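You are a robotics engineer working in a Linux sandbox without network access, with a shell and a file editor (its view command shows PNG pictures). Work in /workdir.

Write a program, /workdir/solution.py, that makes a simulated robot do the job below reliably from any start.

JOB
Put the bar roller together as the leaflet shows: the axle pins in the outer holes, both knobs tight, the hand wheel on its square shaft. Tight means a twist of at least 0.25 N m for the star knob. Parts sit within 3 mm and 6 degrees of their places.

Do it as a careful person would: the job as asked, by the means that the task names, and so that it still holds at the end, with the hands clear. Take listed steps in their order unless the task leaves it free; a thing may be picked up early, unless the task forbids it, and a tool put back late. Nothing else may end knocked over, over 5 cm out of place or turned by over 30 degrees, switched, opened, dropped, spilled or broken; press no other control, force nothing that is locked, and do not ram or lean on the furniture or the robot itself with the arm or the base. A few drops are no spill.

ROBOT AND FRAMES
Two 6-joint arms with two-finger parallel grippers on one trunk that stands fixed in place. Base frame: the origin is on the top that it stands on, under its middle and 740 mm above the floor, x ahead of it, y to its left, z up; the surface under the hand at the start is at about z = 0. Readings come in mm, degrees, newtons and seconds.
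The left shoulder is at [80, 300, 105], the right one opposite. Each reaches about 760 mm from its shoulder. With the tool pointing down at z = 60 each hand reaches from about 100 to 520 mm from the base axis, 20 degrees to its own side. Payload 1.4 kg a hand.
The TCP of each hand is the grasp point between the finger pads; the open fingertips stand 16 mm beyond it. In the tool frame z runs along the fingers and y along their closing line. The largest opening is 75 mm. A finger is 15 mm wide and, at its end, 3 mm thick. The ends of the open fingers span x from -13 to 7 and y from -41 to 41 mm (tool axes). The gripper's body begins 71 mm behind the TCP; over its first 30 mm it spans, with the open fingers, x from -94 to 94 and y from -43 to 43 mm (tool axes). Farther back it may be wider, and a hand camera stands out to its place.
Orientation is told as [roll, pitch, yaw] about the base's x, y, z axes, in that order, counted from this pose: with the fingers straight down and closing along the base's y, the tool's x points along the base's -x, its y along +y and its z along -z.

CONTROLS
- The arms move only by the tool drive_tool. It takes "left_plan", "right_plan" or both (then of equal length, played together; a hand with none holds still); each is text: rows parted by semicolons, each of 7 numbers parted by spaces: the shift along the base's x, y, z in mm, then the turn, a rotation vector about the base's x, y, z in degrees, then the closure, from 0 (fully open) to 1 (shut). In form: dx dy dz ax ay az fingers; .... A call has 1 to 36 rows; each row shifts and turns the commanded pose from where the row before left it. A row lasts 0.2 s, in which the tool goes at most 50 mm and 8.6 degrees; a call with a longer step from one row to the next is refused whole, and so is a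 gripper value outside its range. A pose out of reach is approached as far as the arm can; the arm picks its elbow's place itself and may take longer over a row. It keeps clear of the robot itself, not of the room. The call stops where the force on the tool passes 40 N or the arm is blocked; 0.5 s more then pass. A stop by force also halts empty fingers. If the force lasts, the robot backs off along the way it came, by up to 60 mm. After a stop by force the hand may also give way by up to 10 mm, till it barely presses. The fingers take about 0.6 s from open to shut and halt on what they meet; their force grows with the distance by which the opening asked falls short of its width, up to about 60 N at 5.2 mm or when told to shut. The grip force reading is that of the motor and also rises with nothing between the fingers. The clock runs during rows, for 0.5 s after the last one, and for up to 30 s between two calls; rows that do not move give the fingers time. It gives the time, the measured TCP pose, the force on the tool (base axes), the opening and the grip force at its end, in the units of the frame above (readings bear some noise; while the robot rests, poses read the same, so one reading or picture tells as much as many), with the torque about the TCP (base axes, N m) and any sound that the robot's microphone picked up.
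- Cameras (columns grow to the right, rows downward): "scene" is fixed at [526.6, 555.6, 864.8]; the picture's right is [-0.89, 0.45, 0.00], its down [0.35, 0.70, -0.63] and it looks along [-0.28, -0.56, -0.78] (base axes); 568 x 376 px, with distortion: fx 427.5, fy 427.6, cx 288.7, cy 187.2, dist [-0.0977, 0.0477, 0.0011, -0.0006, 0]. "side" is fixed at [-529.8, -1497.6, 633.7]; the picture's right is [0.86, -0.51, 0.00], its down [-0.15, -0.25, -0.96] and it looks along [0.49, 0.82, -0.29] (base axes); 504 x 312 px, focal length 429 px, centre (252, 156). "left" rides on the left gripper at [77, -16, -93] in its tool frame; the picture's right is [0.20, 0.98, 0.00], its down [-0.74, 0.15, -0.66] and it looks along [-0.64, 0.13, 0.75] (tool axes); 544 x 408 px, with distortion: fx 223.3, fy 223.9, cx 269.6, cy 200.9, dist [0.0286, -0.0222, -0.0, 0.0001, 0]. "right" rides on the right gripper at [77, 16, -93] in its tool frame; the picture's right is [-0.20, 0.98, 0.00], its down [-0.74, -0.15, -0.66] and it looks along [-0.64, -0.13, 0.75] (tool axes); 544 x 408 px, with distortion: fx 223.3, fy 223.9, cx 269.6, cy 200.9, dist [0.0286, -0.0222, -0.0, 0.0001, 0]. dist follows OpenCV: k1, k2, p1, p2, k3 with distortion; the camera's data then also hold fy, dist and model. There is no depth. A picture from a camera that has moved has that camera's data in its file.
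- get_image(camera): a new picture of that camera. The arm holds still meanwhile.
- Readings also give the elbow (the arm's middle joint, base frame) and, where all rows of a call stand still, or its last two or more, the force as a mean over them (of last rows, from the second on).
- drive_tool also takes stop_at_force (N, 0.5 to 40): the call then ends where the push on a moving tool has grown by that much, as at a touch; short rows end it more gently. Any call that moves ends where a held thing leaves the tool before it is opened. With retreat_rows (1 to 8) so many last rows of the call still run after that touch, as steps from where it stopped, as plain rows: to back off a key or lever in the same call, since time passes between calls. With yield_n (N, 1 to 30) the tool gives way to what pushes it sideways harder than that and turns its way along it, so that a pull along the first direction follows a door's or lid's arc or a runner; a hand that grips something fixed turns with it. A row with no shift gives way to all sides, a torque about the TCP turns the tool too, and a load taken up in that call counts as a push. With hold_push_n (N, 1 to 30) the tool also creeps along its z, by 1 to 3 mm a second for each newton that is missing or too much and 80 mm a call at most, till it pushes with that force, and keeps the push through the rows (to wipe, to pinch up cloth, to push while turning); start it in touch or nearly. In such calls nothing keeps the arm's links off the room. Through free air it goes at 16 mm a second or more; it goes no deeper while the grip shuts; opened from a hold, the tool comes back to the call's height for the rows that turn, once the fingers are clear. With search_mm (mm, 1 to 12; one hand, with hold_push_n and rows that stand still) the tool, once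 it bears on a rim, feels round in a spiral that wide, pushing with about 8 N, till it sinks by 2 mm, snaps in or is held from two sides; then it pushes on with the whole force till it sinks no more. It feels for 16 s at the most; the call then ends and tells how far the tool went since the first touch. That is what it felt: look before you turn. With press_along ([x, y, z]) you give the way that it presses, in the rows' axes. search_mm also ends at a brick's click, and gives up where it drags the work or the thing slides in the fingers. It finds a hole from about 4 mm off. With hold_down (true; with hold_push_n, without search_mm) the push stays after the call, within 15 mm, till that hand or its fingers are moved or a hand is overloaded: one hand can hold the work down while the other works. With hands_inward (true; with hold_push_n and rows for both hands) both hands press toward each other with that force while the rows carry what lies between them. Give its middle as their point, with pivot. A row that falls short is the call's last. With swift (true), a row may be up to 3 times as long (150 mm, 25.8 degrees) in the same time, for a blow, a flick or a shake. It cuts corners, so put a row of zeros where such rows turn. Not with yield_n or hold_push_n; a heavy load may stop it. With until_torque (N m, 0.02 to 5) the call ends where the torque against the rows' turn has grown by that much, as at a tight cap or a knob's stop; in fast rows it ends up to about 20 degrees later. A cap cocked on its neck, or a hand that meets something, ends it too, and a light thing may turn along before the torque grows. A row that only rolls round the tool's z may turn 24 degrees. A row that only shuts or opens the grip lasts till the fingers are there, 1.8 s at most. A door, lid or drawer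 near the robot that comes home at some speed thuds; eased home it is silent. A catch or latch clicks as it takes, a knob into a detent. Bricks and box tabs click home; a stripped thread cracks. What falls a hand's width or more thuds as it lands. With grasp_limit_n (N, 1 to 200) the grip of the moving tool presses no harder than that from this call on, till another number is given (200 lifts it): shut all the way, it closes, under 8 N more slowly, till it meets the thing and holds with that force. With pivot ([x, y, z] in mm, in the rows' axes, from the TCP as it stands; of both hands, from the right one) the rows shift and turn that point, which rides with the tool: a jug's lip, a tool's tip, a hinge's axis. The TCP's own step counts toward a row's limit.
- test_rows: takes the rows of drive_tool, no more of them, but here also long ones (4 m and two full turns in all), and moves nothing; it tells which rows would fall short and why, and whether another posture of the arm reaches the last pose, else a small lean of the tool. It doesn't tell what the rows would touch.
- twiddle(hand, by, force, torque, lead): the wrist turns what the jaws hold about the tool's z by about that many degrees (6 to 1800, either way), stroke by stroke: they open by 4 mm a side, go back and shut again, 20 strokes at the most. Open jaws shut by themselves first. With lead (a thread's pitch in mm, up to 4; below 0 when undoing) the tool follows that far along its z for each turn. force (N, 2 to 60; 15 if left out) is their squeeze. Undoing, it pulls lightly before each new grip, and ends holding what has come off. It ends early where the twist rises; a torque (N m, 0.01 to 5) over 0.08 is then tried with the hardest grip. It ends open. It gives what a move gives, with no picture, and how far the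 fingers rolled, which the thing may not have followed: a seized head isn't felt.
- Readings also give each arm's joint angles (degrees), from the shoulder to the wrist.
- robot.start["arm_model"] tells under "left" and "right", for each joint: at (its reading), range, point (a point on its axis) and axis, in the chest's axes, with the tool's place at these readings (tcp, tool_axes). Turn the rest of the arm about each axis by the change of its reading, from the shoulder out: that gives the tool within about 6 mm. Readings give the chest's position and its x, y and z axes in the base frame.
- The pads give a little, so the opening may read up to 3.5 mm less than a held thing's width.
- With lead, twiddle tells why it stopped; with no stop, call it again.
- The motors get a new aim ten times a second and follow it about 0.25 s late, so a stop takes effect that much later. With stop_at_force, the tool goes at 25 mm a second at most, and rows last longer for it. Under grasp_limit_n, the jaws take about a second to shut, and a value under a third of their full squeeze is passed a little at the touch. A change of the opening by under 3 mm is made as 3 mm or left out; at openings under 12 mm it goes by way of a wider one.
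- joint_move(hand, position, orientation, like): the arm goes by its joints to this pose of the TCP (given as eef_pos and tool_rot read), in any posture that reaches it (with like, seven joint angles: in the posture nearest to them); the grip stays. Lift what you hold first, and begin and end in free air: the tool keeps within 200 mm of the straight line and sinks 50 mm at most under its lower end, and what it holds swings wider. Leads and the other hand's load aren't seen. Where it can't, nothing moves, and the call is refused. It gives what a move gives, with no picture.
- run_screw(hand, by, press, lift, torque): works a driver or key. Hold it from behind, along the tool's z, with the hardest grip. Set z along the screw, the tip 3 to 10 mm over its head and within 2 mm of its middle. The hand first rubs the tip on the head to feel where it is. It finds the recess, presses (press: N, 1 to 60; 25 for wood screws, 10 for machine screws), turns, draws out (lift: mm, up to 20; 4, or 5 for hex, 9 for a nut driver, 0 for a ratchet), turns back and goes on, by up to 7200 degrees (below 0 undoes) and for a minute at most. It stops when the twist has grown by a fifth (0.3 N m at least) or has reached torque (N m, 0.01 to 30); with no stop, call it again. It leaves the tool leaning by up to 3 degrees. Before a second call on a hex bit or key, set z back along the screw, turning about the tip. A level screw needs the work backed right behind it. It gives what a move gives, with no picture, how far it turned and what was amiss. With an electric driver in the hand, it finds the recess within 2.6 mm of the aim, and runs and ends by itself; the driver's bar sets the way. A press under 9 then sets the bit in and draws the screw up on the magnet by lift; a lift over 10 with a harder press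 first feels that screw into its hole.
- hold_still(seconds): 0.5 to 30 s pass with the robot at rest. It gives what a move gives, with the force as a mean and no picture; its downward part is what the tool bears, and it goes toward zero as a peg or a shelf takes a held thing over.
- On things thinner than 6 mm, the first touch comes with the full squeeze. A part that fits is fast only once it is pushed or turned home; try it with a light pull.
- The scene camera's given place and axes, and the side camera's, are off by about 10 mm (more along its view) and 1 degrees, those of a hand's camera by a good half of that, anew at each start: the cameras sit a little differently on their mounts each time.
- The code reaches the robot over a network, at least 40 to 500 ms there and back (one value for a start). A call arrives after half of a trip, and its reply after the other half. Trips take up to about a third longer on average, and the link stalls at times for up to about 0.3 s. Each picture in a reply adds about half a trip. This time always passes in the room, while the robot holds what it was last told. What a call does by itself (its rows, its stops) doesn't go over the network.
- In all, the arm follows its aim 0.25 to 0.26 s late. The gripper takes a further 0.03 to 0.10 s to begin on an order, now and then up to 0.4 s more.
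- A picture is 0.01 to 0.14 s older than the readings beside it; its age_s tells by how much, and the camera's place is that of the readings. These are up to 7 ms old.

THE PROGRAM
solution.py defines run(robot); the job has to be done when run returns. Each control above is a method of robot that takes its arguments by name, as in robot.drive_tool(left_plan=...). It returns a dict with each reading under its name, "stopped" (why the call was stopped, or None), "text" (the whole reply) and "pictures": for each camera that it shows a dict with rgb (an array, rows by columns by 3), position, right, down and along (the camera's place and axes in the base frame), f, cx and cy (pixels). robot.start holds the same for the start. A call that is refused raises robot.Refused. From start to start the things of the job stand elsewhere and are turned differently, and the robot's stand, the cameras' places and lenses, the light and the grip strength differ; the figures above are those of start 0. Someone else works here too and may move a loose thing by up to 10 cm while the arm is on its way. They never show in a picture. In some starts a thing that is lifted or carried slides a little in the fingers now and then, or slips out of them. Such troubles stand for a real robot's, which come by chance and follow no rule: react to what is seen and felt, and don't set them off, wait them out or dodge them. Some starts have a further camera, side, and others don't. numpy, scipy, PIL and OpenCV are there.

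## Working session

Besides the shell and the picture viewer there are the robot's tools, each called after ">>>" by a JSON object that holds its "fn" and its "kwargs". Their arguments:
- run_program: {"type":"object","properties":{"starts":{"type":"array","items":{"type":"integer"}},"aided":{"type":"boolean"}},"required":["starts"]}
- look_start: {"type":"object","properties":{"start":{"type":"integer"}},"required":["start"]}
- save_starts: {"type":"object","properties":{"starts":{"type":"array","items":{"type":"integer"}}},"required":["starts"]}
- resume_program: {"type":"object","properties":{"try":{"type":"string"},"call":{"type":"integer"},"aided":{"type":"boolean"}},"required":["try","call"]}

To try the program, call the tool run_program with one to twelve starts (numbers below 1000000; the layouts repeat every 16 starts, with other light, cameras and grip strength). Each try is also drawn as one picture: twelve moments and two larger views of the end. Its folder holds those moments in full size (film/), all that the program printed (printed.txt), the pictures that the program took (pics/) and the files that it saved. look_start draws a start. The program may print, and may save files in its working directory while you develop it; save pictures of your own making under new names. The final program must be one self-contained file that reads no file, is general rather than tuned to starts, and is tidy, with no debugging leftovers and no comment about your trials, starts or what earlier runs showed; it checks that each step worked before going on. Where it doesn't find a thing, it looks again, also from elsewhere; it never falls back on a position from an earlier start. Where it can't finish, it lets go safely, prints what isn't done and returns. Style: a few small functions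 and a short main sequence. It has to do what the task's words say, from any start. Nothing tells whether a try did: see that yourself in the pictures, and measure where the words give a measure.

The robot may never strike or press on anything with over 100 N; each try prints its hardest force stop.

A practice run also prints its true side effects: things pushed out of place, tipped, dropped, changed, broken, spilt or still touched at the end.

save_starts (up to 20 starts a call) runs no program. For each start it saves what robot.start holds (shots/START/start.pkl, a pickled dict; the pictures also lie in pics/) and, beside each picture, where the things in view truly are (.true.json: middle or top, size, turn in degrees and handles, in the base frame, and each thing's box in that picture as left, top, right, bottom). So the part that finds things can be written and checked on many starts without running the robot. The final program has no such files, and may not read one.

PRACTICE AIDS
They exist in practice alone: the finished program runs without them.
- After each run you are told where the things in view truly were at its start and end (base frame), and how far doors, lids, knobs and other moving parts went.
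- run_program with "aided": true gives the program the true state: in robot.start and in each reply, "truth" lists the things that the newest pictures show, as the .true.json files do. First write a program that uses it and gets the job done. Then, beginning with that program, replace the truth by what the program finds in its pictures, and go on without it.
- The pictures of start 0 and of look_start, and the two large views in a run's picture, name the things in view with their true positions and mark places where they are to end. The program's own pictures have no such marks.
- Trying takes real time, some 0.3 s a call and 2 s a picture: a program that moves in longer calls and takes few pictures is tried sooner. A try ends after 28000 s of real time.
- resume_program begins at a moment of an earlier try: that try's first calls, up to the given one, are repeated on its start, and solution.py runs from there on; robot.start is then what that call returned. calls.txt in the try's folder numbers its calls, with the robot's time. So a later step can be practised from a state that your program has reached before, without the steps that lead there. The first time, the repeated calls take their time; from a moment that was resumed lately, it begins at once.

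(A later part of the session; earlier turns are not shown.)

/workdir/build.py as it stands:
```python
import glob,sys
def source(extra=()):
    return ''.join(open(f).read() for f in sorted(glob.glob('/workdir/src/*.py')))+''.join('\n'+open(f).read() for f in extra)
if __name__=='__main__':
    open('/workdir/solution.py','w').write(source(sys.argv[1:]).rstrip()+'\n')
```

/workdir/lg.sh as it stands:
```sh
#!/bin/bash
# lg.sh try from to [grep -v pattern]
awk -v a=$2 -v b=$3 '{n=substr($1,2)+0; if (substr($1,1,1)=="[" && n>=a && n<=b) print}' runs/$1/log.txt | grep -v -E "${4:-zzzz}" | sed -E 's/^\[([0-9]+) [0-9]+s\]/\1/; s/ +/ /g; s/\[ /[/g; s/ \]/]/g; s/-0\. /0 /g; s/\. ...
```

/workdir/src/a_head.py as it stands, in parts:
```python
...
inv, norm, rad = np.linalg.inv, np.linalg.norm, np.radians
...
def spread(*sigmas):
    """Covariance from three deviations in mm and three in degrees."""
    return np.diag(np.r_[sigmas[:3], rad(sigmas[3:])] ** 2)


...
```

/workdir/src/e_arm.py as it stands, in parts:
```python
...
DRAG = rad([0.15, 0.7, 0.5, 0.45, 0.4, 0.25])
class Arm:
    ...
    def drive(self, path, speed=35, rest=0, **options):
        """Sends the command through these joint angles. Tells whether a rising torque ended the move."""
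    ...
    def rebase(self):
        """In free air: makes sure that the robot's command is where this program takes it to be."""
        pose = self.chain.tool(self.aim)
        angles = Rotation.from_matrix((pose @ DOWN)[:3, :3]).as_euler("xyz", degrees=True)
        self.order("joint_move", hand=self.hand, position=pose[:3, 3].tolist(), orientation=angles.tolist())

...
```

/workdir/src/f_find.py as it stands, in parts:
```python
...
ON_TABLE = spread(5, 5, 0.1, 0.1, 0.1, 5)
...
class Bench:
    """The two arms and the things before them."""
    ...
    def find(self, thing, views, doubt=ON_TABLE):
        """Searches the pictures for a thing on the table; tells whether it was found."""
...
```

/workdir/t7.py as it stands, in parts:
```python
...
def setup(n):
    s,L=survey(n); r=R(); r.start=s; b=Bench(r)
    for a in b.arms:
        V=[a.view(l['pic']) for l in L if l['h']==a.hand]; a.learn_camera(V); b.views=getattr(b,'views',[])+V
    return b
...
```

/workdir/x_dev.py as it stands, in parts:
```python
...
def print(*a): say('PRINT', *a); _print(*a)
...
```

>>> {"fn": "run_program", "kwargs": {"starts": [0,1,2,3,4,6,7,8,9,10,11,12], "aided": true}}

```text
start 0: the program ran to its end; ended at 1649 s after 953 calls; force stops 0; side effects: none; picture: runs/023_start0/film.png
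truly, at the start (base frame, mm): axle pin middle [202.0, 240.0, 39.0], turned -108.0 degrees; idle roller middle [332.0, 253.0, 15.0], turned -156.0 degrees; axle pin middle [188.0, 198.0, 39.0], turned -108.0 degrees; idle roller middle [451.0, -20.0, 15.0], turned -103.0 degrees; drive roller middle [203.0, -19.0, 51.0], turned 80.0 degrees; cover plate middle [304.0, -359.0, 15.0], turned -91.0 degrees; hand wheel middle [577.0, -326.0, 14.0], turned -169.0 degrees; star knob middle [435.0, -130.0, 11.0], turned 54.0 degrees; star knob middle [217.0, -253.0, 11.0], turned -2.0 degrees; axle block middle [182.0, 179.0, 11.0], turned -108.0 degrees; leaflet middle [601.0, 49.0, 133.0], turned -91.0 degrees
truly, at the end (base frame, mm): axle pin middle [316.0, -146.0, 46.0], turned 135.0 degrees; idle roller middle [316.0, -13.0, 43.0], turned -171.0 degrees; axle pin middle [316.0, -14.0, 46.0], turned -165.0 degrees; idle roller middle [317.0, -146.0, 43.0], turned -147.0 degrees; drive roller middle [368.0, -80.0, 64.0], turned 55.0 degrees; cover plate middle [343.0, -80.0, 75.0], turned -91.0 degrees; hand wheel middle [368.0, -80.0, 108.0], turned -128.0 degrees; star knob middle [372.0, -156.0, 79.0], turned -69.0 degrees; star knob middle [372.0, -4.0, 79.0], turned -128.0 degrees; axle block middle [182.0, 179.0, 11.0], turned -108.0 degrees
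the right hand does not get to its place
the knob is not where it should be
The bar roller is put together.
calls 953 sim 1649 s cpu 234 s

start 1: the program ran to its end; ended at 1542 s after 888 calls; force stops 0; side effects: none; picture: runs/023_start1/film.png
truly, at the start (base frame, mm): axle pin middle [170.0, 146.0, 39.0], turned -100.0 degrees; idle roller middle [325.0, 253.0, 15.0], turned -115.0 degrees; axle pin middle [163.0, 102.0, 39.0], turned -100.0 degrees; idle roller middle [366.0, -131.0, 15.0], turned 94.0 degrees; drive roller middle [338.0, -52.0, 51.0], turned 15.0 degrees; cover plate middle [93.0, -488.0, 15.0], turned 177.0 degrees; hand wheel middle [349.0, -491.0, 14.0], turned -152.0 degrees; star knob middle [44.0, -167.0, 11.0], turned -71.0 degrees; star knob middle [142.0, -246.0, 11.0], turned 77.0 degrees; leaflet middle [511.0, -67.0, 133.0], turned -90.0 degrees; axle block middle [159.0, 82.0, 11.0], turned -100.0 degrees
truly, at the end (base frame, mm): axle pin middle [216.0, -246.0, 46.0], turned 106.0 degrees; idle roller middle [217.0, -114.0, 43.0], turned -144.0 degrees; axle pin middle [216.0, -114.0, 46.0], turned -135.0 degrees; idle roller middle [216.0, -245.0, 43.0], turned 100.0 degrees; drive roller middle [268.0, -180.0, 64.0], turned 2.0 degrees; cover plate middle [243.0, -180.0, 75.0], turned -90.0 degrees; hand wheel middle [268.0, -180.0, 108.0], turned -84.0 degrees; star knob middle [272.0, -104.0, 79.0], turned 25.0 degrees; star knob middle [272.0, -256.0, 79.0], turned 175.0 degrees; axle block middle [159.0, 82.0, 11.0], turned -100.0 degrees; leaflet middle [511.0, -67.0, 133.0], turned -90.0 degrees
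the idle roller is not where it should be
The bar roller is put together.
calls 888 sim 1542 s cpu 220 s

start 2: the program ran to its end; ended at 1502 s after 810 calls; force stops 0; side effects: none; picture: runs/023_start2/film.png
truly, at the start (base frame, mm): axle pin middle [272.0, 255.0, 39.0], turned -90.0 degrees; idle roller middle [358.0, 77.0, 15.0], turned -120.0 degrees; axle pin middle [272.0, 210.0, 39.0], turned -90.0 degrees; idle roller middle [417.0, 189.0, 15.0], turned -22.0 degrees; drive roller middle [173.0, 173.0, 51.0], turned 105.0 degrees; cover plate middle [161.0, 1.0, 15.0], turned 82.0 degrees; hand wheel middle [565.0, -229.0, 14.0], turned 20.0 degrees; star knob middle [425.0, -213.0, 11.0], turned -72.0 degrees; star knob middle [430.0, -302.0, 11.0], turned 163.0 degrees; axle block middle [272.0, 190.0, 11.0], turned -90.0 degrees; leaflet middle [563.0, 91.0, 133.0], turned -91.0 degrees
truly, at the end (base frame, mm): axle pin middle [316.0, -146.0, 46.0], turned -59.0 degrees; idle roller middle [316.0, -13.0, 43.0], turned 166.0 degrees; axle pin middle [316.0, -14.0, 46.0], turned -120.0 degrees; idle roller middle [316.0, -146.0, 43.0], turned 10.0 degrees; drive roller middle [368.0, -80.0, 64.0], turned 166.0 degrees; cover plate middle [343.0, -79.0, 75.0], turned -90.0 degrees; hand wheel middle [368.0, -80.0, 108.0], turned 76.0 degrees; star knob middle [372.0, -156.0, 79.0], turned -151.0 degrees; star knob middle [372.0, -4.0, 79.0], turned 47.0 degrees; axle block middle [272.0, 190.0, 11.0], turned -90.0 degrees; leaflet middle [563.0, 91.0, 133.0], turned -91.0 degrees
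The bar roller is put together.
calls 810 sim 1502 s cpu 201 s

start 3: the program ran to its end; ended at 1596 s after 849 calls; force stops 0; side effects: none; picture: runs/023_start3/film.png
truly, at the start (base frame, mm): axle pin middle [339.0, 171.0, 39.0], turned -108.0 degrees; idle roller middle [450.0, 74.0, 15.0], turned 152.0 degrees; axle pin middle [326.0, 128.0, 39.0], turned -108.0 degrees; idle roller middle [224.0, -119.0, 15.0], turned 173.0 degrees; drive roller middle [205.0, -28.0, 51.0], turned -173.0 degrees; cover plate middle [422.0, -366.0, 15.0], turned -92.0 degrees; hand wheel middle [590.0, -400.0, 14.0], turned -33.0 degrees; star knob middle [431.0, -8.0, 11.0], turned -29.0 degrees; star knob middle [191.0, -230.0, 11.0], turned -142.0 degrees; axle block middle [319.0, 109.0, 11.0], turned -108.0 degrees; leaflet middle [601.0, 4.0, 133.0], turned -88.0 degrees
truly, at the end (base frame, mm): axle pin middle [316.0, -64.0, 46.0], turned 150.0 degrees; idle roller middle [316.0, -197.0, 43.0], turned 63.0 degrees; axle pin middle [316.0, -196.0, 46.0], turned 149.0 degrees; idle roller middle [316.0, -64.0, 43.0], turned -172.0 degrees; drive roller middle [368.0, -130.0, 64.0], turned 148.0 degrees; cover plate middle [344.0, -130.0, 75.0], turned -90.0 degrees; hand wheel middle [368.0, -130.0, 108.0], turned -29.0 degrees; star knob middle [372.0, -206.0, 79.0], turned 149.0 degrees; star knob middle [372.0, -54.0, 79.0], turned -37.0 degrees; axle block middle [319.0, 108.0, 11.0], turned -108.0 degrees
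the pin is not where it should be
The bar roller is put together.
calls 849 sim 1596 s cpu 217 s

start 4: the program ran to its end; ended at 2474 s after 1566 calls; force stops 0; side effects: none; picture: runs/023_start4/film.png
truly, at the start (base frame, mm): axle pin middle [191.0, 157.0, 39.0], turned -96.0 degrees; idle roller middle [411.0, 219.0, 15.0], turned 44.0 degrees; axle pin middle [186.0, 112.0, 39.0], turned -96.0 degrees; idle roller middle [200.0, -41.0, 15.0], turned 176.0 degrees; drive roller middle [356.0, 4.0, 51.0], turned -15.0 degrees; cover plate middle [266.0, -465.0, 15.0], turned 94.0 degrees; hand wheel middle [506.0, -495.0, 14.0], turned -146.0 degrees; star knob middle [374.0, -210.0, 11.0], turned -90.0 degrees; star knob middle [139.0, -174.0, 11.0], turned -78.0 degrees; leaflet middle [527.0, -94.0, 133.0], turned -87.0 degrees; axle block middle [184.0, 92.0, 11.0], turned -96.0 degrees
truly, at the end (base frame, mm): axle pin middle [266.0, -246.0, 46.0], turned 89.0 degrees; idle roller middle [265.0, -246.0, 43.0], turned -120.0 degrees; axle pin middle [266.0, -114.0, 46.0], turned -76.0 degrees; idle roller middle [266.0, -115.0, 43.0], turned 162.0 degrees; drive roller middle [318.0, -180.0, 64.0], turned 0.0 degrees; cover plate middle [293.0, -180.0, 75.0], turned -90.0 degrees; hand wheel middle [506.0, -495.0, 14.0], turned -146.0 degrees; star knob middle [374.0, -210.0, 11.0], turned -90.0 degrees; star knob middle [322.0, -104.0, 79.0], turned 153.0 degrees; axle block middle [184.0, 92.0, 11.0], turned -96.0 degrees; leaflet middle [527.0, -94.0, 133.0], turned -87.0 degrees
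the right hand does not get to its place
the knob is not where it should be
the knob is not where it should be
the knob is not where it should be
the knob is not where it should be
the knob is not where it should be
the knob is not where it should be
the knob is not where it should be
the knob is not where it should be
the knob is not where it should be
the knob is not where it should be
the knob is not where it should be
the knob is not where it should be
Giving up, as it keeps going wrong. Not done: knob, knob, wheel
calls 1566 sim 2474 s cpu 488 s

start 6: the program did not end by itself; ended at 65 s after 40 calls; force stops 0; side effects: none; picture: runs/023_start6/film.png
truly, at the start (base frame, mm): axle pin middle [219.0, 244.0, 39.0], turned -92.0 degrees; idle roller middle [334.0, 254.0, 15.0], turned 140.0 degrees; axle pin middle [217.0, 199.0, 39.0], turned -92.0 degrees; idle roller middle [243.0, 26.0, 15.0], turned 177.0 degrees; drive roller middle [104.0, 23.0, 51.0], turned 124.0 degrees; cover plate middle [267.0, -340.0, 15.0], turned -61.0 degrees; hand wheel middle [582.0, -230.0, 14.0], turned 11.0 degrees; star knob middle [124.0, -133.0, 11.0], turned 177.0 degrees; star knob middle [252.0, -64.0, 11.0], turned -140.0 degrees; axle block middle [217.0, 179.0, 11.0], turned -92.0 degrees; leaflet middle [607.0, 113.0, 133.0], turned -89.0 degrees
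truly, at the end (base frame, mm): axle pin middle [219.0, 244.0, 39.0], turned -92.0 degrees; idle roller middle [334.0, 254.0, 15.0], turned 140.0 degrees; axle pin middle [217.0, 199.0, 39.0], turned -92.0 degrees; idle roller middle [243.0, 26.0, 15.0], turned 177.0 degrees; drive roller middle [104.0, 23.0, 51.0], turned 124.0 degrees; cover plate middle [267.0, -340.0, 15.0], turned -61.0 degrees; hand wheel middle [582.0, -230.0, 14.0], turned 11.0 degrees; star knob middle [124.0, -133.0, 11.0], turned 177.0 degrees; star knob middle [252.0, -64.0, 11.0], turned -140.0 degrees; axle block middle [217.0, 179.0, 11.0], turned -92.0 degrees; leaflet middle [607.0, 113.0, 133.0], turned -89.0 degrees

start 7: the program ran to its end; ended at 1523 s after 734 calls; force stops 0; side effects: none; picture: runs/023_start7/film.png
truly, at the start (base frame, mm): axle pin middle [369.0, 337.0, 39.0], turned -97.0 degrees; idle roller middle [256.0, 195.0, 15.0], turned 176.0 degrees; axle pin middle [363.0, 293.0, 39.0], turned -97.0 degrees; idle roller middle [207.0, 104.0, 15.0], turned -82.0 degrees; drive roller middle [147.0, -18.0, 51.0], turned -123.0 degrees; cover plate middle [276.0, -391.0, 15.0], turned 173.0 degrees; hand wheel middle [549.0, -243.0, 14.0], turned 144.0 degrees; star knob middle [214.0, -263.0, 11.0], turned -43.0 degrees; star knob middle [94.0, -95.0, 11.0], turned -112.0 degrees; axle block middle [361.0, 273.0, 11.0], turned -97.0 degrees; leaflet middle [544.0, 95.0, 133.0], turned -94.0 degrees
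truly, at the end (base frame, mm): axle pin middle [316.0, -46.0, 46.0], turned -150.0 degrees; idle roller middle [316.0, -46.0, 43.0], turned 145.0 degrees; axle pin middle [316.0, 86.0, 46.0], turned -135.0 degrees; idle roller middle [316.0, 86.0, 43.0], turned -53.0 degrees; drive roller middle [368.0, 20.0, 64.0], turned -145.0 degrees; cover plate middle [343.0, 20.0, 75.0], turned -90.0 degrees; hand wheel middle [368.0, 19.0, 108.0], turned -143.0 degrees; star knob middle [372.0, -56.0, 79.0], turned -150.0 degrees; star knob middle [372.0, 96.0, 79.0], turned 17.0 degrees; axle block middle [360.0, 273.0, 11.0], turned -97.0 degrees; leaflet middle [544.0, 95.0, 133.0], turned -94.0 degrees
The bar roller is put together.
calls 734 sim 1523 s cpu 197 s

start 8: the program ran to its end; ended at 2126 s after 1680 calls; force stops 0; side effects: none; picture: runs/023_start8/film.png
truly, at the start (base frame, mm): axle pin middle [317.0, 167.0, 39.0], turned -108.0 degrees; idle roller middle [452.0, 195.0, 15.0], turned 129.0 degrees; axle pin middle [304.0, 124.0, 39.0], turned -108.0 degrees; idle roller middle [73.0, -119.0, 15.0], turned 87.0 degrees; drive roller middle [382.0, 21.0, 22.0], turned 74.0 degrees; cover plate middle [219.0, -442.0, 15.0], turned -6.0 degrees; hand wheel middle [498.0, -422.0, 14.0], turned -44.0 degrees; star knob middle [144.0, -330.0, 11.0], turned 1.0 degrees; star knob middle [231.0, -220.0, 11.0], turned -12.0 degrees; axle block middle [298.0, 105.0, 11.0], turned -108.0 degrees; leaflet middle [556.0, -69.0, 133.0], turned -88.0 degrees
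truly, at the end (base frame, mm): axle pin middle [317.0, 167.0, 39.0], turned -108.0 degrees; idle roller middle [452.0, 195.0, 15.0], turned 129.0 degrees; axle pin middle [304.0, 124.0, 39.0], turned -108.0 degrees; idle roller middle [73.0, -119.0, 15.0], turned 87.0 degrees; drive roller middle [382.0, 21.0, 22.0], turned 74.0 degrees; cover plate middle [219.0, -442.0, 15.0], turned -6.0 degrees; hand wheel middle [498.0, -422.0, 14.0], turned -44.0 degrees; star knob middle [144.0, -330.0, 11.0], turned 1.0 degrees; star knob middle [231.0, -220.0, 11.0], turned -12.0 degrees; axle block middle [298.0, 105.0, 11.0], turned -108.0 degrees; leaflet middle [556.0, -69.0, 133.0], turned -88.0 degrees
the knob cannot be reached
the knob cannot be reached
the knob cannot be reached
the knob cannot be reached
the knob cannot be reached
the knob cannot be reached
the knob cannot be reached
the knob cannot be reached
the knob cannot be reached
the knob cannot be reached
the knob cannot be reached
the knob cannot be reached
Giving up, as it keeps going wrong. Not done: pin, pin, idle roller, idle roller, drive roller, cover, knob, knob, knob, wheel
calls 1680 sim 2126 s cpu 546 s

start 9: the program ran to its end; ended at 1645 s after 948 calls; force stops 0; side effects: none; picture: runs/023_start9/film.png
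truly, at the start (base frame, mm): axle pin middle [109.0, 98.0, 39.0], turned -57.0 degrees; idle roller middle [334.0, 68.0, 15.0], turned 155.0 degrees; axle pin middle [134.0, 60.0, 39.0], turned -57.0 degrees; idle roller middle [446.0, -222.0, 15.0], turned 124.0 degrees; drive roller middle [365.0, -23.0, 51.0], turned -70.0 degrees; cover plate middle [371.0, -423.0, 15.0], turned 91.0 degrees; hand wheel middle [582.0, -401.0, 14.0], turned -12.0 degrees; star knob middle [160.0, -345.0, 11.0], turned -163.0 degrees; star knob middle [145.0, -479.0, 11.0], turned -108.0 degrees; axle block middle [145.0, 44.0, 11.0], turned -57.0 degrees; leaflet middle [606.0, -60.0, 133.0], turned -90.0 degrees
truly, at the end (base frame, mm): axle pin middle [316.0, -246.0, 46.0], turned 165.0 degrees; idle roller middle [315.0, -246.0, 43.0], turned 113.0 degrees; axle pin middle [316.0, -114.0, 46.0], turned -106.0 degrees; idle roller middle [317.0, -114.0, 43.0], turned 155.0 degrees; drive roller middle [368.0, -180.0, 64.0], turned -72.0 degrees; cover plate middle [343.0, -180.0, 75.0], turned -90.0 degrees; hand wheel middle [367.0, -180.0, 108.0], turned 18.0 degrees; star knob middle [372.0, -104.0, 79.0], turned 140.0 degrees; star knob middle [372.0, -256.0, 79.0], turned 127.0 degrees; axle block middle [145.0, 44.0, 11.0], turned -56.0 degrees
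no clear way for the arm
the pin slipped out of the fingers
the left arm was stopped: stopped in row 1 (right hand): the held thing left the tool; the commanded pose is now the measured one
The bar roller is put together.
calls 948 sim 1645 s cpu 233 s

start 10: the program ran to its end; ended at 1601 s after 922 calls; force stops 0; side effects: none; picture: runs/023_start10/film.png
truly, at the start (base frame, mm): axle pin middle [219.0, 241.0, 39.0], turned -82.0 degrees; idle roller middle [230.0, -77.0, 15.0], turned 9.0 degrees; axle pin middle [225.0, 197.0, 39.0], turned -82.0 degrees; idle roller middle [464.0, 23.0, 15.0], turned 21.0 degrees; drive roller middle [368.0, 140.0, 51.0], turned 36.0 degrees; cover plate middle [230.0, -305.0, 15.0], turned -3.0 degrees; hand wheel middle [474.0, -328.0, 14.0], turned -104.0 degrees; star knob middle [116.0, -17.0, 11.0], turned 73.0 degrees; star knob middle [455.0, -190.0, 11.0], turned -168.0 degrees; axle block middle [228.0, 177.0, 11.0], turned -82.0 degrees; leaflet middle [607.0, 27.0, 133.0], turned -90.0 degrees
truly, at the end (base frame, mm): axle pin middle [316.0, -146.0, 46.0], turned 167.0 degrees; idle roller middle [316.0, -14.0, 43.0], turned 9.0 degrees; axle pin middle [316.0, -14.0, 46.0], turned -119.0 degrees; idle roller middle [316.0, -147.0, 43.0], turned 47.0 degrees; drive roller middle [368.0, -80.0, 64.0], turned -13.0 degrees; cover plate middle [343.0, -79.0, 75.0], turned -90.0 degrees; hand wheel middle [368.0, -80.0, 108.0], turned -12.0 degrees; star knob middle [372.0, -156.0, 79.0], turned -80.0 degrees; star knob middle [372.0, -4.0, 79.0], turned 44.0 degrees; axle block middle [228.0, 177.0, 11.0], turned -82.0 degrees
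no clear way for the arm
The bar roller is put together.
calls 922 sim 1601 s cpu 259 s

start 11: the program ran to its end; ended at 1422 s after 819 calls; force stops 0; side effects: none; picture: runs/023_start11/film.png
truly, at the start (base frame, mm): axle pin middle [246.0, 244.0, 39.0], turned -114.0 degrees; idle roller middle [457.0, -22.0, 15.0], turned -144.0 degrees; axle pin middle [228.0, 203.0, 39.0], turned -114.0 degrees; idle roller middle [343.0, 126.0, 15.0], turned 176.0 degrees; drive roller middle [182.0, -16.0, 51.0], turned -36.0 degrees; cover plate middle [261.0, -393.0, 15.0], turned -122.0 degrees; hand wheel middle [469.0, -312.0, 14.0], turned 178.0 degrees; star knob middle [467.0, -105.0, 11.0], turned -79.0 degrees; star knob middle [424.0, -198.0, 11.0], turned -151.0 degrees; axle block middle [220.0, 185.0, 11.0], turned -114.0 degrees; leaflet middle [606.0, 40.0, 133.0], turned -90.0 degrees
truly, at the end (base frame, mm): axle pin middle [316.0, -146.0, 46.0], turned -75.0 degrees; idle roller middle [317.0, -146.0, 43.0], turned -141.0 degrees; axle pin middle [316.0, -14.0, 46.0], turned -150.0 degrees; idle roller middle [317.0, -14.0, 43.0], turned 178.0 degrees; drive roller middle [368.0, -80.0, 64.0], turned -71.0 degrees; cover plate middle [342.0, -80.0, 75.0], turned -90.0 degrees; hand wheel middle [368.0, -80.0, 108.0], turned -164.0 degrees; star knob middle [372.0, -4.0, 79.0], turned 88.0 degrees; star knob middle [372.0, -156.0, 79.0], turned 94.0 degrees; axle block middle [219.0, 185.0, 11.0], turned -114.0 degrees
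the knob is not where it should be
The bar roller is put together.
calls 819 sim 1422 s cpu 210 s

start 12: the simulator could not run this start; take another
```

```bash
cd /workdir; ls runs/023_start6 runs/023_start12; cat runs/023_start6/printed.txt | tail; tail -3 runs/023_start6/calls.txt; grep -n "PRINT\|STEP" runs/023_start4/log.txt | cut -c1-120 | tail -36 | head -20; ./lg.sh 023_start8 0 80 | head -50
```

```text
runs/023_start12:
ck0.pkl
pics
printed.txt
solution.py

runs/023_start6:
calls.txt
ck0.pkl
film
film.png
pics
printed.txt
solution.py
38 60.9 s drive_tool
39 61.5 s get_image
40 64.8 s drive_tool
59:[86 132s] STEP pin (0, -66)
78:[102 156s] PRINT the right hand does not get to its place
79:[102 156s] STEP TROUBLE
137:[197 320s] STEP idle roller (0, 66)
192:[252 415s] STEP idle roller (0, -66)
280:[341 564s] STEP drive roller (52, 0)
327:[389 642s] STEP cover (0, 0)
458:[523 855s] STEP knob (56, 76)
605:[683 1201s] STEP knob (56, -76)
621:[699 1217s] PRINT the knob is not where it should be
622:[699 1217s] STEP TROUBLE
640:[757 1312s] PRINT the knob is not where it should be
641:[757 1312s] STEP TROUBLE
656:[813 1400s] PRINT the knob is not where it should be
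657:[813 1400s] STEP TROUBLE
679:[880 1506s] PRINT the knob is not where it should be
680:[880 1506s] STEP TROUBLE
703:[948 1613s] PRINT the knob is not where it should be
704:[948 1613s] STEP TROUBLE
725:[1015 1717s] PRINT the knob is not where it should be
0 STEP
40 find base True [310.9 -179.3 0 0 0.2 -0.5]
40 find leaflet True [454.7 -73 0 0 0.2 1.5]
40 find wheel True [492.1 -426 -0.1 0 0.1 45.]
40 find cover True [209.5 -469 0 0 0.1 83.9]
40 find block True [294.8 104 0 0 0.1 -108.2]
40 find drive roller True [330.5 33.8 22 12.9 89.5 -12.8]
40 find knob True [137.1 -330.4 0 0 0 0.5]
40 find knob True [224.4 -220.5 0 0 0 59.6]
40 find idle roller True [448.1 193.5 0 0 0 0.]
40 find idle roller True [67.7 -117.2 0 0 0 -0.]
41 grip right 51 -> 50.9 0.1
42 refused right [136.9 -330.3 20.] [-38.7 -7.4 143.5 61.6 85.7 10.3]
42 grip right 51 -> 50.9 0.1
43 refused right [136.9 -330.3 20.] [-39.6 -1.5 141.4 62.8 84.9 8.9]
43 grip right 51 -> 50.9 0.1
43 grip right 51 -> 50.9 0.1
43 grip right 51 -> 50.9 0.1
44 refused right [136.9 -330.3 20.] [-36 -6.8 143 61.6 86.5 8.1]
44 grip right 51 -> 50.9 0.1
45 refused right [136.9 -330.3 20.] [-42.5 -2.1 141.9 62.6 84 10.8]
45 grip right 51 -> 50.9 0.1
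45 grip right 51 -> 50.9 0.1
45 grip right 51 -> 50.9 0.1
46 refused right [136.9 -330.3 20.] [-39.6 -1.5 141.4 62.8 84.9 8.9]
46 grip right 51 -> 50.9 0.1
46 grip right 51 -> 50.9 0.1
47 refused right [136.9 -330.3 20.] [-38.7 -7.4 143.5 61.6 85.7 10.3]
47 grip right 51 -> 50.9 0.1
47 grip right 51 -> 50.9 0.1
48 refused right [136.9 -330.3 20.] [-42.5 -2.1 141.9 62.6 84 10.8]
48 grip right 51 -> 50.9 0.1
48 grip right 51 -> 50.9 0.1
49 refused right [136.9 -330.3 20.] [-36 -6.8 143 61.6 86.5 8.1]
49 grip right 51 -> 50.9 0.1
49 grip right 51 -> 50.9 0.1
50 refused right [136.9 -330.3 20.] [-39.6 -1.5 141.4 62.8 84.9 8.9]
50 grip right 51 -> 50.9 0.1
51 refused right [136.9 -330.3 20.] [-38.7 -7.4 143.5 61.6 85.7 10.3]
51 grip right 51 -> 50.9 0.1
52 refused right [136.9 -330.3 20.] [-42.5 -2.1 141.9 62.6 84 10.8]
52 grip right 51 -> 50.9 0.1
52 grip right 51 -> 50.9 0.1
53 refused right [136.9 -330.3 20.] [-36 -6.8 143 61.6 86.5 8.1]
53 grip right 51 -> 50.9 0.1
53 grip right 51 -> 50.9 0.1
53 grip right 51 -> 50.9 0.1
53 grip right 51 -> 50.9 0.1
54 refused right [136.9 -330.3 20.] [-38.7 -7.4 143.5 61.6 85.7 10.3]
54 grip right 51 -> 50.9 0.1
```

```bash
cd /workdir && free -m; cat /sys/fs/cgroup/memory.max /sys/fs/cgroup/memory.peak /sys/fs/cgroup/memory.events 2>/dev/null; dmesg 2>/dev/null | tail -5; cat > t29.py <<'EOF'
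from t7 import *
import resource
m=lambda s: print(s,resource.getrusage(0).ru_maxrss//1024,'MB')
m('import'); b=setup(6); m('setup')
for t in b.things[:10]: b.find(t,b.views,spread(20,20,.3,.1,.1,5) if t is b.base else ON_TABLE); m(t.kind)
EOF
python3 t29.py; cat runs/023_start12/printed.txt; ls runs/023_start12/pics | wc -l
```

```text
               total        used        free      shared  buff/cache   available
Mem:            3984         360        3533          13         327        3624
Swap:              0           0           0
import 87 MB
setup 204 MB
base 445 MB
leaflet 445 MB
wheel 445 MB
cover 445 MB
block 445 MB
drive roller 445 MB
knob 445 MB
knob 445 MB
idle roller 445 MB
idle roller 445 MB
44
```

```bash
cd /workdir && ./lg.sh 023_start4 683 760 "grip|travel" | head -50
```

```text
683 STEP knob (56, -76)
685 plan knob right 2.8 tilt 5 
687 knob ok 0.87/0.6/40 [374.7 -209.9 -0.1 0 0 54.6] TRUE 374 -210 z0 t0 y-90
688 glide [1.1 -0.9 -0.2] [0 -0.1 -0.1] F [-3.4, -1.0, -1.4] L
689 knob ok 0.87/0.3/42 [374.7 -209.9 -0.1 0 0 54.7] TRUE 374 -210 z0 t0 y-90
690 glide [-0.4 -0.8 -0.7] [0.2 -0.2 0.2] F [0.7, -0.3, 1.7] L
691 glide [-2.4 -0.9 -0.8] [0.1 0.7 0.] F [-3.6, -1.2, 0.8] L
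692 glide [1.8 0.8 -0.1] [0 -0.3 -0.] F [-3.9, -1.5, -2.3] L
693 glide [-0.8 -0.3 0.4] [0.1 0.3 0.] F [4.5, 0.0, 0.2] L
694 glide [0.9 -0.8 -0.3] [0.1 -0.1 0.2] F [0.9, 1.2, -2.3] L
695 glide [-0.4 0.9 -0.] [-0.2 0.1 -0.2] F [2.6, 0.1, 0.6] L
696 glide [0.8 -0.8 -0.4] [0.1 -0.1 0.2] F [3.9, 1.1, 0.1] L
697 glide [-0.7 0.9 0.2] [-0.2 0.2 -0.] F [4.1, 0.7, -1.3] L
699 PRINT the knob is not where it should be
699 STEP TROUBLE
702 glide [-0.3 -0.6 -2.8] [0.1 -0.1 -0.1] F [-1.0, -0.2, -1.3] 
742 find knob True [376.6 -211.7 0 0 0 55.6]
746 plan knob right 3.1 tilt 10 RELAY [290 20 0 0 0 -165.]
748 knob ok 0.98/0.8/26 [374.4 -210.3 0 0 0 55.3] TRUE 374 -210 z0 t0 y-90
749 glide [-1.5 -2.2 -0.3] [0.1 0.4 -0.] F [-3.6, -1.7, -0.7] L
750 glide [0.9 -0.1 0.] [0 -0.1 -0.2] F [-1.9, -0.7, 0.0] L
751 knob ok 0.99/0.2/30 [374.4 -210.2 0 0 0 55.1] TRUE 374 -210 z0 t0 y-90
752 glide [-1.1 0.2 0.3] [0.1 -0.2 -0.1] F [1.7, 0.1, 2.2] L
753 glide [-1.5 -1.1 -0.6] [0 0.3 -0.] F [-4.9, -0.5, -1.4] L
754 glide [1.4 2 -0.] [-0.2 -0.3 -0.1] F [-0.5, -1.1, -0.2] L
755 glide [0.1 -0.5 -0.1] [0.1 0.1 -0.] F [-0.4, -0.2, -1.1] L
757 PRINT the knob is not where it should be
757 STEP TROUBLE
760 glide [0.9 -0.1 -1.5] [-0.1 0.1 0.] F [-2.6, 0.2, -3.5] 
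```

```bash
cd /workdir && cat > tr.sh <<'EOF'
#!/bin/bash
# tr.sh TRY before after : log lines around each PRINT
grep -v -E " grip | STEP TROUBLE" runs/$1/log.txt | grep -B${2:-10} -A${3:-3} -E "PRINT (the|no|it)" | head -${4:-60} | sed -E 's/^\[([0-9]+) [0-9]+s\]/\1/; s/ +/ /g; s/\[ /[/g; s/ \]/]/g; s/-0\. /0 /g; s/\. / /g' | cut -c1-170
EOF
chmod +x tr.sh; echo S0; ./tr.sh 023_start0 12 6; echo S4; ./tr.sh 023_start4 12 0 13
```

```text
S0
601 travel right [22.1 37.1 70 67.7 90 22.3] [431.7 -128.5 58.1]
602 knob ok 0.67/1.2/93 [431.6 -127.3 0 0 0 55.6] TRUE 435 -130 z0 t0 y54
603 glide [0.5 -0.5 -1.5] [0 0.2 -0.] F [5.5, 2.6, 3.0] L
604 knob ok 0.69/1.1/86 [431.5 -127.1 0 0 0 55.7] TRUE 435 -130 z0 t0 y54
605 glide [0 1 -0.5] [0 0.4 0.] F [-2.7, -2.3, 1.9] L
606 glide [-1.8 -0.9 -4.1] [0.3 0.5 -0.1] F [10.2, 3.7, -0.2] L
607 glide [0.2 -1 1.1] [-0.1 0 0.] F [-4.0, -1.4, -2.6] L
608 glide [4.1 1.4 2.5] [-0.1 -0.9 -0.1] F [-7.0, -2.7, -0.3] L
609 glide [-1.4 -0.8 -0.2] [0.2 0.4 0.3] F [2.0, 1.3, 1.1] L
610 glide [2.3 1.7 2.] [-0.2 -0.5 -0.3] F [0.5, 0.1, 0.3] L
611 glide [-4.1 -1.7 -3.8] [0.2 0.9 0.] F [6.7, 2.5, 0.4] L
612 glide [0.8 1 3.3] [0 -0.1 -0.1] F [-5.6, -2.6, -3.5] L
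612 PRINT the right hand does not get to its place
613 travel left [0 -30 110 80 90 0.] [215.5 306.4 193.9]
615 glide [-0.5 0 -2.] [0.1 0.2 -0.] F [-1.0, -0.3, -2.5] 
616 travel right [0 -30 110 80 90 0.] [224.1 -302.7 196.4]
657 plan knob right 3.6 tilt 10 
658 travel right [23 32.3 77.9 60.3 92 22.] [427.4 -128 58.]
659 knob NO 0.05/3.6/49 [431.7 -126.7 0 0 0 55.6] TRUE 437 -185 z0 t0 y71
660 knob NO 0.03/2.9/52 [431.7 -126.7 0 0 0 55.6] TRUE 437 -185 z0 t0 y71
660 PRINT the knob is not where it should be
661 travel left [0 -30 110 80 90 0.] [215.5 306.7 193.9]
663 travel right [0 -30 110 80 90 0.] [223.4 -300.8 196.]
702 find knob True [435.8 -182.1 0 0 0 -0.2]
704 plan knob right 3.0 tilt 15 
705 travel right [16.2 23.8 90.9 50 88.3 -0.7] [433.8 -184.6 59.3]
706 knob ok 0.81/1.2/93 [434.7 -181.6 0 0 0 -0.1] TRUE 437 -185 z0 t0 y71
S4
92 glide [1.5 -2.4 -1.3] [0.4 0.1 0.4] F [-1.6, -6.4, -2.6] L
93 glide [1 -0.5 0.1] [0 0 -0.2] F [-2.1, -6.4, -3.0] L
94 block ok 0.57/1.3/41 [182.5 91.1 0.1 -0.1 0 -95.5] TRUE 184 92 z0 t0 y-96
94 pin ok 0.60/0.5/68 [188.7 156.2 5.1 -0.5 0.5 -95.5] TRUE 191 157 z5 t0 y-96
95 glide [-1.6 -0.9 -0.3] [-0.3 0.5 0.] F [0.8, 1.0, 2.5] L
96 glide [-1.1 0.3 -1.8] [-0.2 -0.1 0.] F [5.0, 8.4, 1.4] L
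97 glide [0.9 0.4 -0.2] [0.1 -0.1 0.] F [0.5, 0.4, -2.9] L
98 glide [-0.6 1.5 0.8] [0 -0.2 -0.1] F [-0.3, -1.7, -2.4] L
99 glide [0.6 -1.8 -0.3] [-0.2 0.3 0.1] F [2.4, 6.2, 1.5] L
100 glide [-1.1 -0.3 -0.4] [-0.2 0.1 -0.1] F [2.8, 4.5, 0.4] L
101 glide [1.8 3.5 4.8] [0.4 -0.9 -0.1] F [-0.7, -2.2, -1.5] L
102 glide [-1.2 0.3 0.] [0 0 -0.3] F [0.4, 1.0, 2.1] L
102 PRINT the right hand does not get to its place
```

```bash
cd /workdir && for s in 1 3 11 10; do echo S$s; ./tr.sh 023_start$s 5 5; done; echo S9; ./tr.sh 023_start9 8 9
```

```text
S1
271 STEP idle roller (0, -66)
274 plan idle roller right 2.9 tilt 10 
275 travel right [29.4 18.1 97.3 54.3 96.7 28.8] [350.1 -126.9 58.5]
276 idle roller NO 0.08/3.9/175 [358.4 -125.2 0 0 0 -0.] TRUE 365 -188 z0 t0 y99
277 idle roller NO 0.07/3.7/175 [358.4 -125.2 0 0 0 -0.] TRUE 365 -188 z0 t0 y99
277 PRINT the idle roller is not where it should be
278 travel left [0 -30 110 80 90 0.] [202.4 300.6 187.2]
280 travel right [0 -30 110 80 90 0.] [216.8 -295.9 193.]
319 find idle roller True [358.2 -183.9 0 0 0 -0.]
321 plan idle roller right 2.4 tilt 15 
322 travel right [21.3 11.9 105.1 59.8 76.9 -83.6] [355.5 -189.5 57.]
S3
52 glide [-0.8 0.8 -1.1] [-0.1 0.2 -0.1] F [-3.3, 2.7, -1.3] L
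53 block ok 0.87/0.6/132 [320.6 109.9 -0.1 0 0.1 -106.9] TRUE 319 109 z0 t0 y-108
53 pin NO 0.41/0.5/68 [339.6 172.2 5 -0.1 -0.1 -106.9] TRUE 339 171 z5 t0 y-108
54 block ok 0.87/0.5/132 [320.6 110 -0.1 0 0.1 -106.9] TRUE 319 109 z0 t0 y-108
54 pin NO 0.42/0.4/68 [339.6 172.3 5 -0.1 -0.1 -106.9] TRUE 339 171 z5 t0 y-108
54 PRINT the pin is not where it should be
55 travel left [0 -30 110 80 90 0.] [221.2 297.3 193.8]
57 travel right [0 -30 110 80 90 0.] [227.1 -300.1 196.2]
98 plan pin left 1.9 tilt 10 
99 travel left [24 8.2 100.4 69.2 102.7 77.2] [334 172.3 99.]
100 block ok 0.70/1.5/56 [320.7 110.3 -0.1 0 0.2 -106.9] TRUE 319 109 z0 t0 y-108
S11
542 knob ok 0.84/1.3/67 [431.7 -184.8 0 0 0 -5.3] TRUE 424 -198 z0 t0 y-151
543 glide [-1.7 -2.1 -1.7] [0.4 0.6 0.2] F [-7.2, -2.7, -1.0] L
544 glide [-0.6 -1 -0.6] [0.4 0 0.] F [-1.9, -0.9, -2.1] L
545 knob ok 0.86/0.9/61 [431.8 -184.9 0 0 0 -5.4] TRUE 424 -198 z0 t0 y-151
546 glide [0.1 0 1.] [0.1 0 -0.2] F [2.4, 0.4, 2.1] L
548 PRINT the knob is not where it should be
549 travel left [0 -30 110 80 90 0.] [210 305.8 191.9]
551 glide [-1.3 0.5 -2.1] [0.2 0.2 -0.2] F [-0.6, 0.0, -1.9] 
552 travel right [0 -30 110 80 90 0.] [234.9 -296.7 198.8]
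591 find leaflet True [506.1 56.1 0 0 0.1 2.1]
591 find knob True [432.2 -185.4 0 0 0 -5.2]
S10
59 glide [0.3 -1.2 -0.5] [0 0.1 -0.1] F [-0.6, 2.5, 0.0] L
60 glide [0.1 0.7 -0.7] [-0.1 -0.3 0.2] F [0.7, 2.0, -1.3] L
62 knob ok 0.81/1.2/77 H[3.7 0.1 18.7 2.7 9.8 35.8] B[-200.4 63.7 -0.3 0.7 0 -0.4] TRUE 115 -17 z0 t0 y72
63 glide [-0.5 1.2 -1.3] [-0.5 -0.2 0.1] F [0.3, 0.2, -3.1] L
64 knob ok 0.78/1.5/76 H[3.3 -0.3 18.7 2.8 9.4 35.4] B[-200.5 64.3 34 1.1 -0.3 -0.1] TRUE 115 -16 z34 t1 y72
64 PRINT no clear way for the arm
65 travel left [-10.3 -5.8 125.6 53.2 82.2 -32.1] [290.1 340.1 59.5]
66 knob ok 0.74/2.0/83 H[5.3 0.2 17.1 4 13.4 35.3] B[-33.8 425.5 41.2 0.5 3.7 -58.2] TRUE 284 344 z41 t1 y14
67 glide [1.1 0.3 1.4] [-0.1 0.2 0.1] F [-0.1, -2.0, 1.8] L
68 glide [-0.1 0.2 0.1] [0 -0.1 -0.] F [4.1, -0.6, -0.4] L
69 knob ok 0.78/0.7/83 H[5.3 0 16.7 3.8 13.7 35.3] B[-31.7 424.9 10 0.2 -0.1 -58.1] TRUE 285 344 z8 t3 y14
S9
50 knob ok 0.81/0.5/92 [153.1 -355.2 0 0 0 51.3] TRUE 160 -345 z0 t0 y-163
51 knob ok 0.81/0.4/92 [153.1 -355.2 0 0 0 51.3] TRUE 160 -345 z0 t0 y-163
52 glide [-1.3 -0.3 -0.9] [0.7 0.5 -0.1] F [-0.7, 0.9, 3.0] L
53 glide [-0.2 -0.3 -0.4] [-0.2 -0.2 0.1] F [1.6, -1.6, 0.8] L
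54 knob ok 0.80/1.0/93 [153 -355.3 0 0 0 51.3] TRUE 160 -345 z0 t0 y-163
56 knob ok 0.84/1.1/69 H[0.1 0.4 20.1 0.2 0.6 -120.7] B[-153.7 -166 -1.2 -0.4 -0.2 52.9] TRUE 161 -345 z0 t0 y-164
57 glide [0.3 -0.7 -0.9] [-0.1 -0.2 -0.] F [1.8, -0.1, -3.6] L
58 knob ok 0.76/0.7/69 H[0.3 -0.1 19.6 0.4 0.5 -120.2] B[-153.6 -166.9 33.4 -0.9 -0.3 52.4] TRUE 161 -346 z34 t0 y-164
58 PRINT no clear way for the arm
59 travel left [0 -30 110 80 90 0.] [232.4 293.3 194.7]
61 travel right [-31.7 1.9 118.8 57.8 86.8 3.4] [245.2 -418.6 55.4]
62 knob ok 0.72/0.2/70 H[0.4 -0.1 20 -0.2 0.6 -120.2] B[-62.4 -227.6 34.9 0.9 0.2 90.5] TRUE 253 -407 z35 t1 y-126
63 glide [-0.9 -0.5 0.1] [0.1 0.2 0.] F [-0.4, 0.7, 2.4] L
64 glide [-0.6 0.4 -0.9] [0 0 0.] F [-0.4, -1.6, -0.7] L
65 glide [-1.1 0.1 -0.4] [0.3 0.3 0.] F [-3.1, 0.7, -1.3] L
66 glide [1.3 -0.5 0.5] [-0.1 -0.3 -0.1] F [-2.4, 0.6, -1.1] L
67 glide [-0.7 0.2 0.5] [0 0 0.2] F [-0.5, -1.0, -0.1] L
68 glide [1.5 -0.4 0.1] [0.1 -0.1 -0.2] F [0.5, -0.3, -0.8] L
--
142 block ok 0.71/1.0/117 [146.8 35.5 0 0 0 -58.] TRUE 145 44 z0 t0 y-57
142 pin ok 0.65/1.1/68 [135.7 52.9 5 0.3 0.8 -58.] TRUE 134 60 z5 t0 y-57
143 glide [0.5 -0.1 1.7] [0 -0.2 0.3] F [-1.7, -2.3, 2.4] L
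144 block ok 0.67/2.6/118 [146.9 35.6 0 0 0.1 -58.] TRUE 145 44 z0 t0 y-57
144 pin ok 0.61/0.7/68 [135.7 52.9 5 0.4 0.8 -58.] TRUE 134 60 z5 t0 y-57
145 glide [-0.3 0 0.1] [-0.1 -0.1 -0.2] F [-0.7, 0.0, 1.8] L
147 pin ok 0.67/2.5/21 H[9.3 -0.6 52.7 12.7 4.7 134.3] B[-182.7 241.8 6.7 0.2 0 -56.3] TRUE 134 61 z5 t1 y-57
148 !! drive_tool ['stopped in row 6 (right hand): the held thing left the tool; the commanded pose is now the measured one']
148 PRINT the pin slipped out of the fingers
149 !! drive_tool ['stopped in row 1 (right hand): the held thing left the tool; the commanded pose is now the measured one']
149 PRINT the left arm was stopped: stopped in row 1 (right hand): the held thing left the tool; the commanded pose is now the measured one
150 glide [1.7 -0.2 -1.5] [-0.1 0.4 0.] F [-1.4, 0.7, -3.6] 
151 travel left [0 -30 110 80 90 0.] [228.9 292.7 195.6]
153 travel right [0 -30 110 80 90 0.] [217.8 -311.5 194.6]
195 plan pin right 1.6 tilt 15 
196 travel right [78.5 19.2 86.6 71.9 72.3 -83.5] [136.3 46.7 99.9]
197 block ok 0.63/5.4/108 [146.7 35.5 0.1 -0.1 0.1 -58.] TRUE 145 44 z0 t0 y-57
197 pin ok 0.94/2.2/68 [135.2 52.4 5.4 -0.1 -0.3 -58.] TRUE 133 60 z5 t0 y-42
198 glide [0.9 -1.8 -0.2] [0.1 0.2 0.3] F [-1.1, -6.2, -3.1] L
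199 block ok 0.69/2.3/102 [146.8 35.4 0.1 -0.1 0.1 -58.] TRUE 145 44 z0 t0 y-57
```

```bash
cd /workdir && cat > x_fr.py <<'EOF'
def experiment(robot):
    b = Bench(robot); out = []; rng = np.random.default_rng(1)
    arm = b.arms[1]; arm.rebase()
    for post in ([-20, 25, 75, 68, 90, 20], [-30, -5, 105, 70, 90, -20]):
        q0 = rad(post); arm.drive([q0], rest=1); arm.rebase()
        for speed, rest in ((12, 0), (2.5, 0), (12, 3), (1, 0)):
            for k in range(30):
                size = rng.choice([0.1, 0.25, 0.6]); d = rad(size) * rng.normal(size=6) - 0.2 * (arm.q - q0)
                before, aim0 = arm.q, arm.aim
                arm.drive([arm.q + d + np.sign(d) * DRAG], speed, rest)
                out.append((post[1], speed, rest, before, d, aim0, arm.aim, arm.q, arm.reply['right_contact_force']))
    pickle.dump(out, open('fr.pkl', 'wb'))
EOF
python3 build.py x_dev.py x_fr.py
```

```text
(no output)
```

>>> {"fn": "run_program", "kwargs": {"starts": [0,4], "aided": true}}

```text
start 0: the program ran to its end; ended at 380 s after 245 calls; force stops 0; side effects: none; picture: runs/024_start0/film.png
truly, at the start (base frame, mm): axle pin middle [202.0, 240.0, 39.0], turned -108.0 degrees; idle roller middle [332.0, 253.0, 15.0], turned -156.0 degrees; axle pin middle [188.0, 198.0, 39.0], turned -108.0 degrees; idle roller middle [451.0, -20.0, 15.0], turned -103.0 degrees; drive roller middle [203.0, -19.0, 51.0], turned 80.0 degrees; cover plate middle [304.0, -359.0, 15.0], turned -91.0 degrees; hand wheel middle [577.0, -326.0, 14.0], turned -169.0 degrees; star knob middle [435.0, -130.0, 11.0], turned 54.0 degrees; star knob middle [217.0, -253.0, 11.0], turned -2.0 degrees; axle block middle [182.0, 179.0, 11.0], turned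 -108.0 degrees; leaflet middle [601.0, 49.0, 133.0], turned -91.0 degrees
truly, at the end (base frame, mm): axle pin middle [202.0, 240.0, 39.0], turned -108.0 degrees; idle roller middle [332.0, 253.0, 15.0], turned -156.0 degrees; axle pin middle [188.0, 198.0, 39.0], turned -108.0 degrees; idle roller middle [451.0, -20.0, 15.0], turned -103.0 degrees; drive roller middle [203.0, -19.0, 51.0], turned 80.0 degrees; cover plate middle [304.0, -359.0, 15.0], turned -91.0 degrees; hand wheel middle [577.0, -326.0, 14.0], turned -169.0 degrees; star knob middle [435.0, -130.0, 11.0], turned 54.0 degrees; star knob middle [217.0, -253.0, 11.0], turned -2.0 degrees; axle block middle [182.0, 179.0, 11.0], turned -108.0 degrees; leaflet middle [601.0, 49.0, 133.0], turned -91.0 degrees
calls 245 sim 380 s cpu 1 s

start 4: the program ran to its end; ended at 399 s after 245 calls; force stops 0; side effects: none; picture: runs/024_start4/film.png
truly, at the start (base frame, mm): axle pin middle [191.0, 157.0, 39.0], turned -96.0 degrees; idle roller middle [411.0, 219.0, 15.0], turned 44.0 degrees; axle pin middle [186.0, 112.0, 39.0], turned -96.0 degrees; idle roller middle [200.0, -41.0, 15.0], turned 176.0 degrees; drive roller middle [356.0, 4.0, 51.0], turned -15.0 degrees; cover plate middle [266.0, -465.0, 15.0], turned 94.0 degrees; hand wheel middle [506.0, -495.0, 14.0], turned -146.0 degrees; star knob middle [374.0, -210.0, 11.0], turned -90.0 degrees; star knob middle [139.0, -174.0, 11.0], turned -78.0 degrees; leaflet middle [527.0, -94.0, 133.0], turned -87.0 degrees; axle block middle [184.0, 92.0, 11.0], turned -96.0 degrees
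truly, at the end (base frame, mm): axle pin middle [191.0, 157.0, 39.0], turned -96.0 degrees; idle roller middle [411.0, 219.0, 15.0], turned 44.0 degrees; axle pin middle [186.0, 112.0, 39.0], turned -96.0 degrees; idle roller middle [200.0, -41.0, 15.0], turned 176.0 degrees; drive roller middle [356.0, 4.0, 51.0], turned -15.0 degrees; cover plate middle [266.0, -465.0, 15.0], turned 94.0 degrees; hand wheel middle [506.0, -495.0, 14.0], turned -146.0 degrees; star knob middle [374.0, -210.0, 11.0], turned -90.0 degrees; star knob middle [139.0, -174.0, 11.0], turned -78.0 degrees; axle block middle [184.0, 92.0, 11.0], turned -96.0 degrees; leaflet middle [527.0, -94.0, 133.0], turned -87.0 degrees
calls 245 sim 399 s cpu 1 s
```

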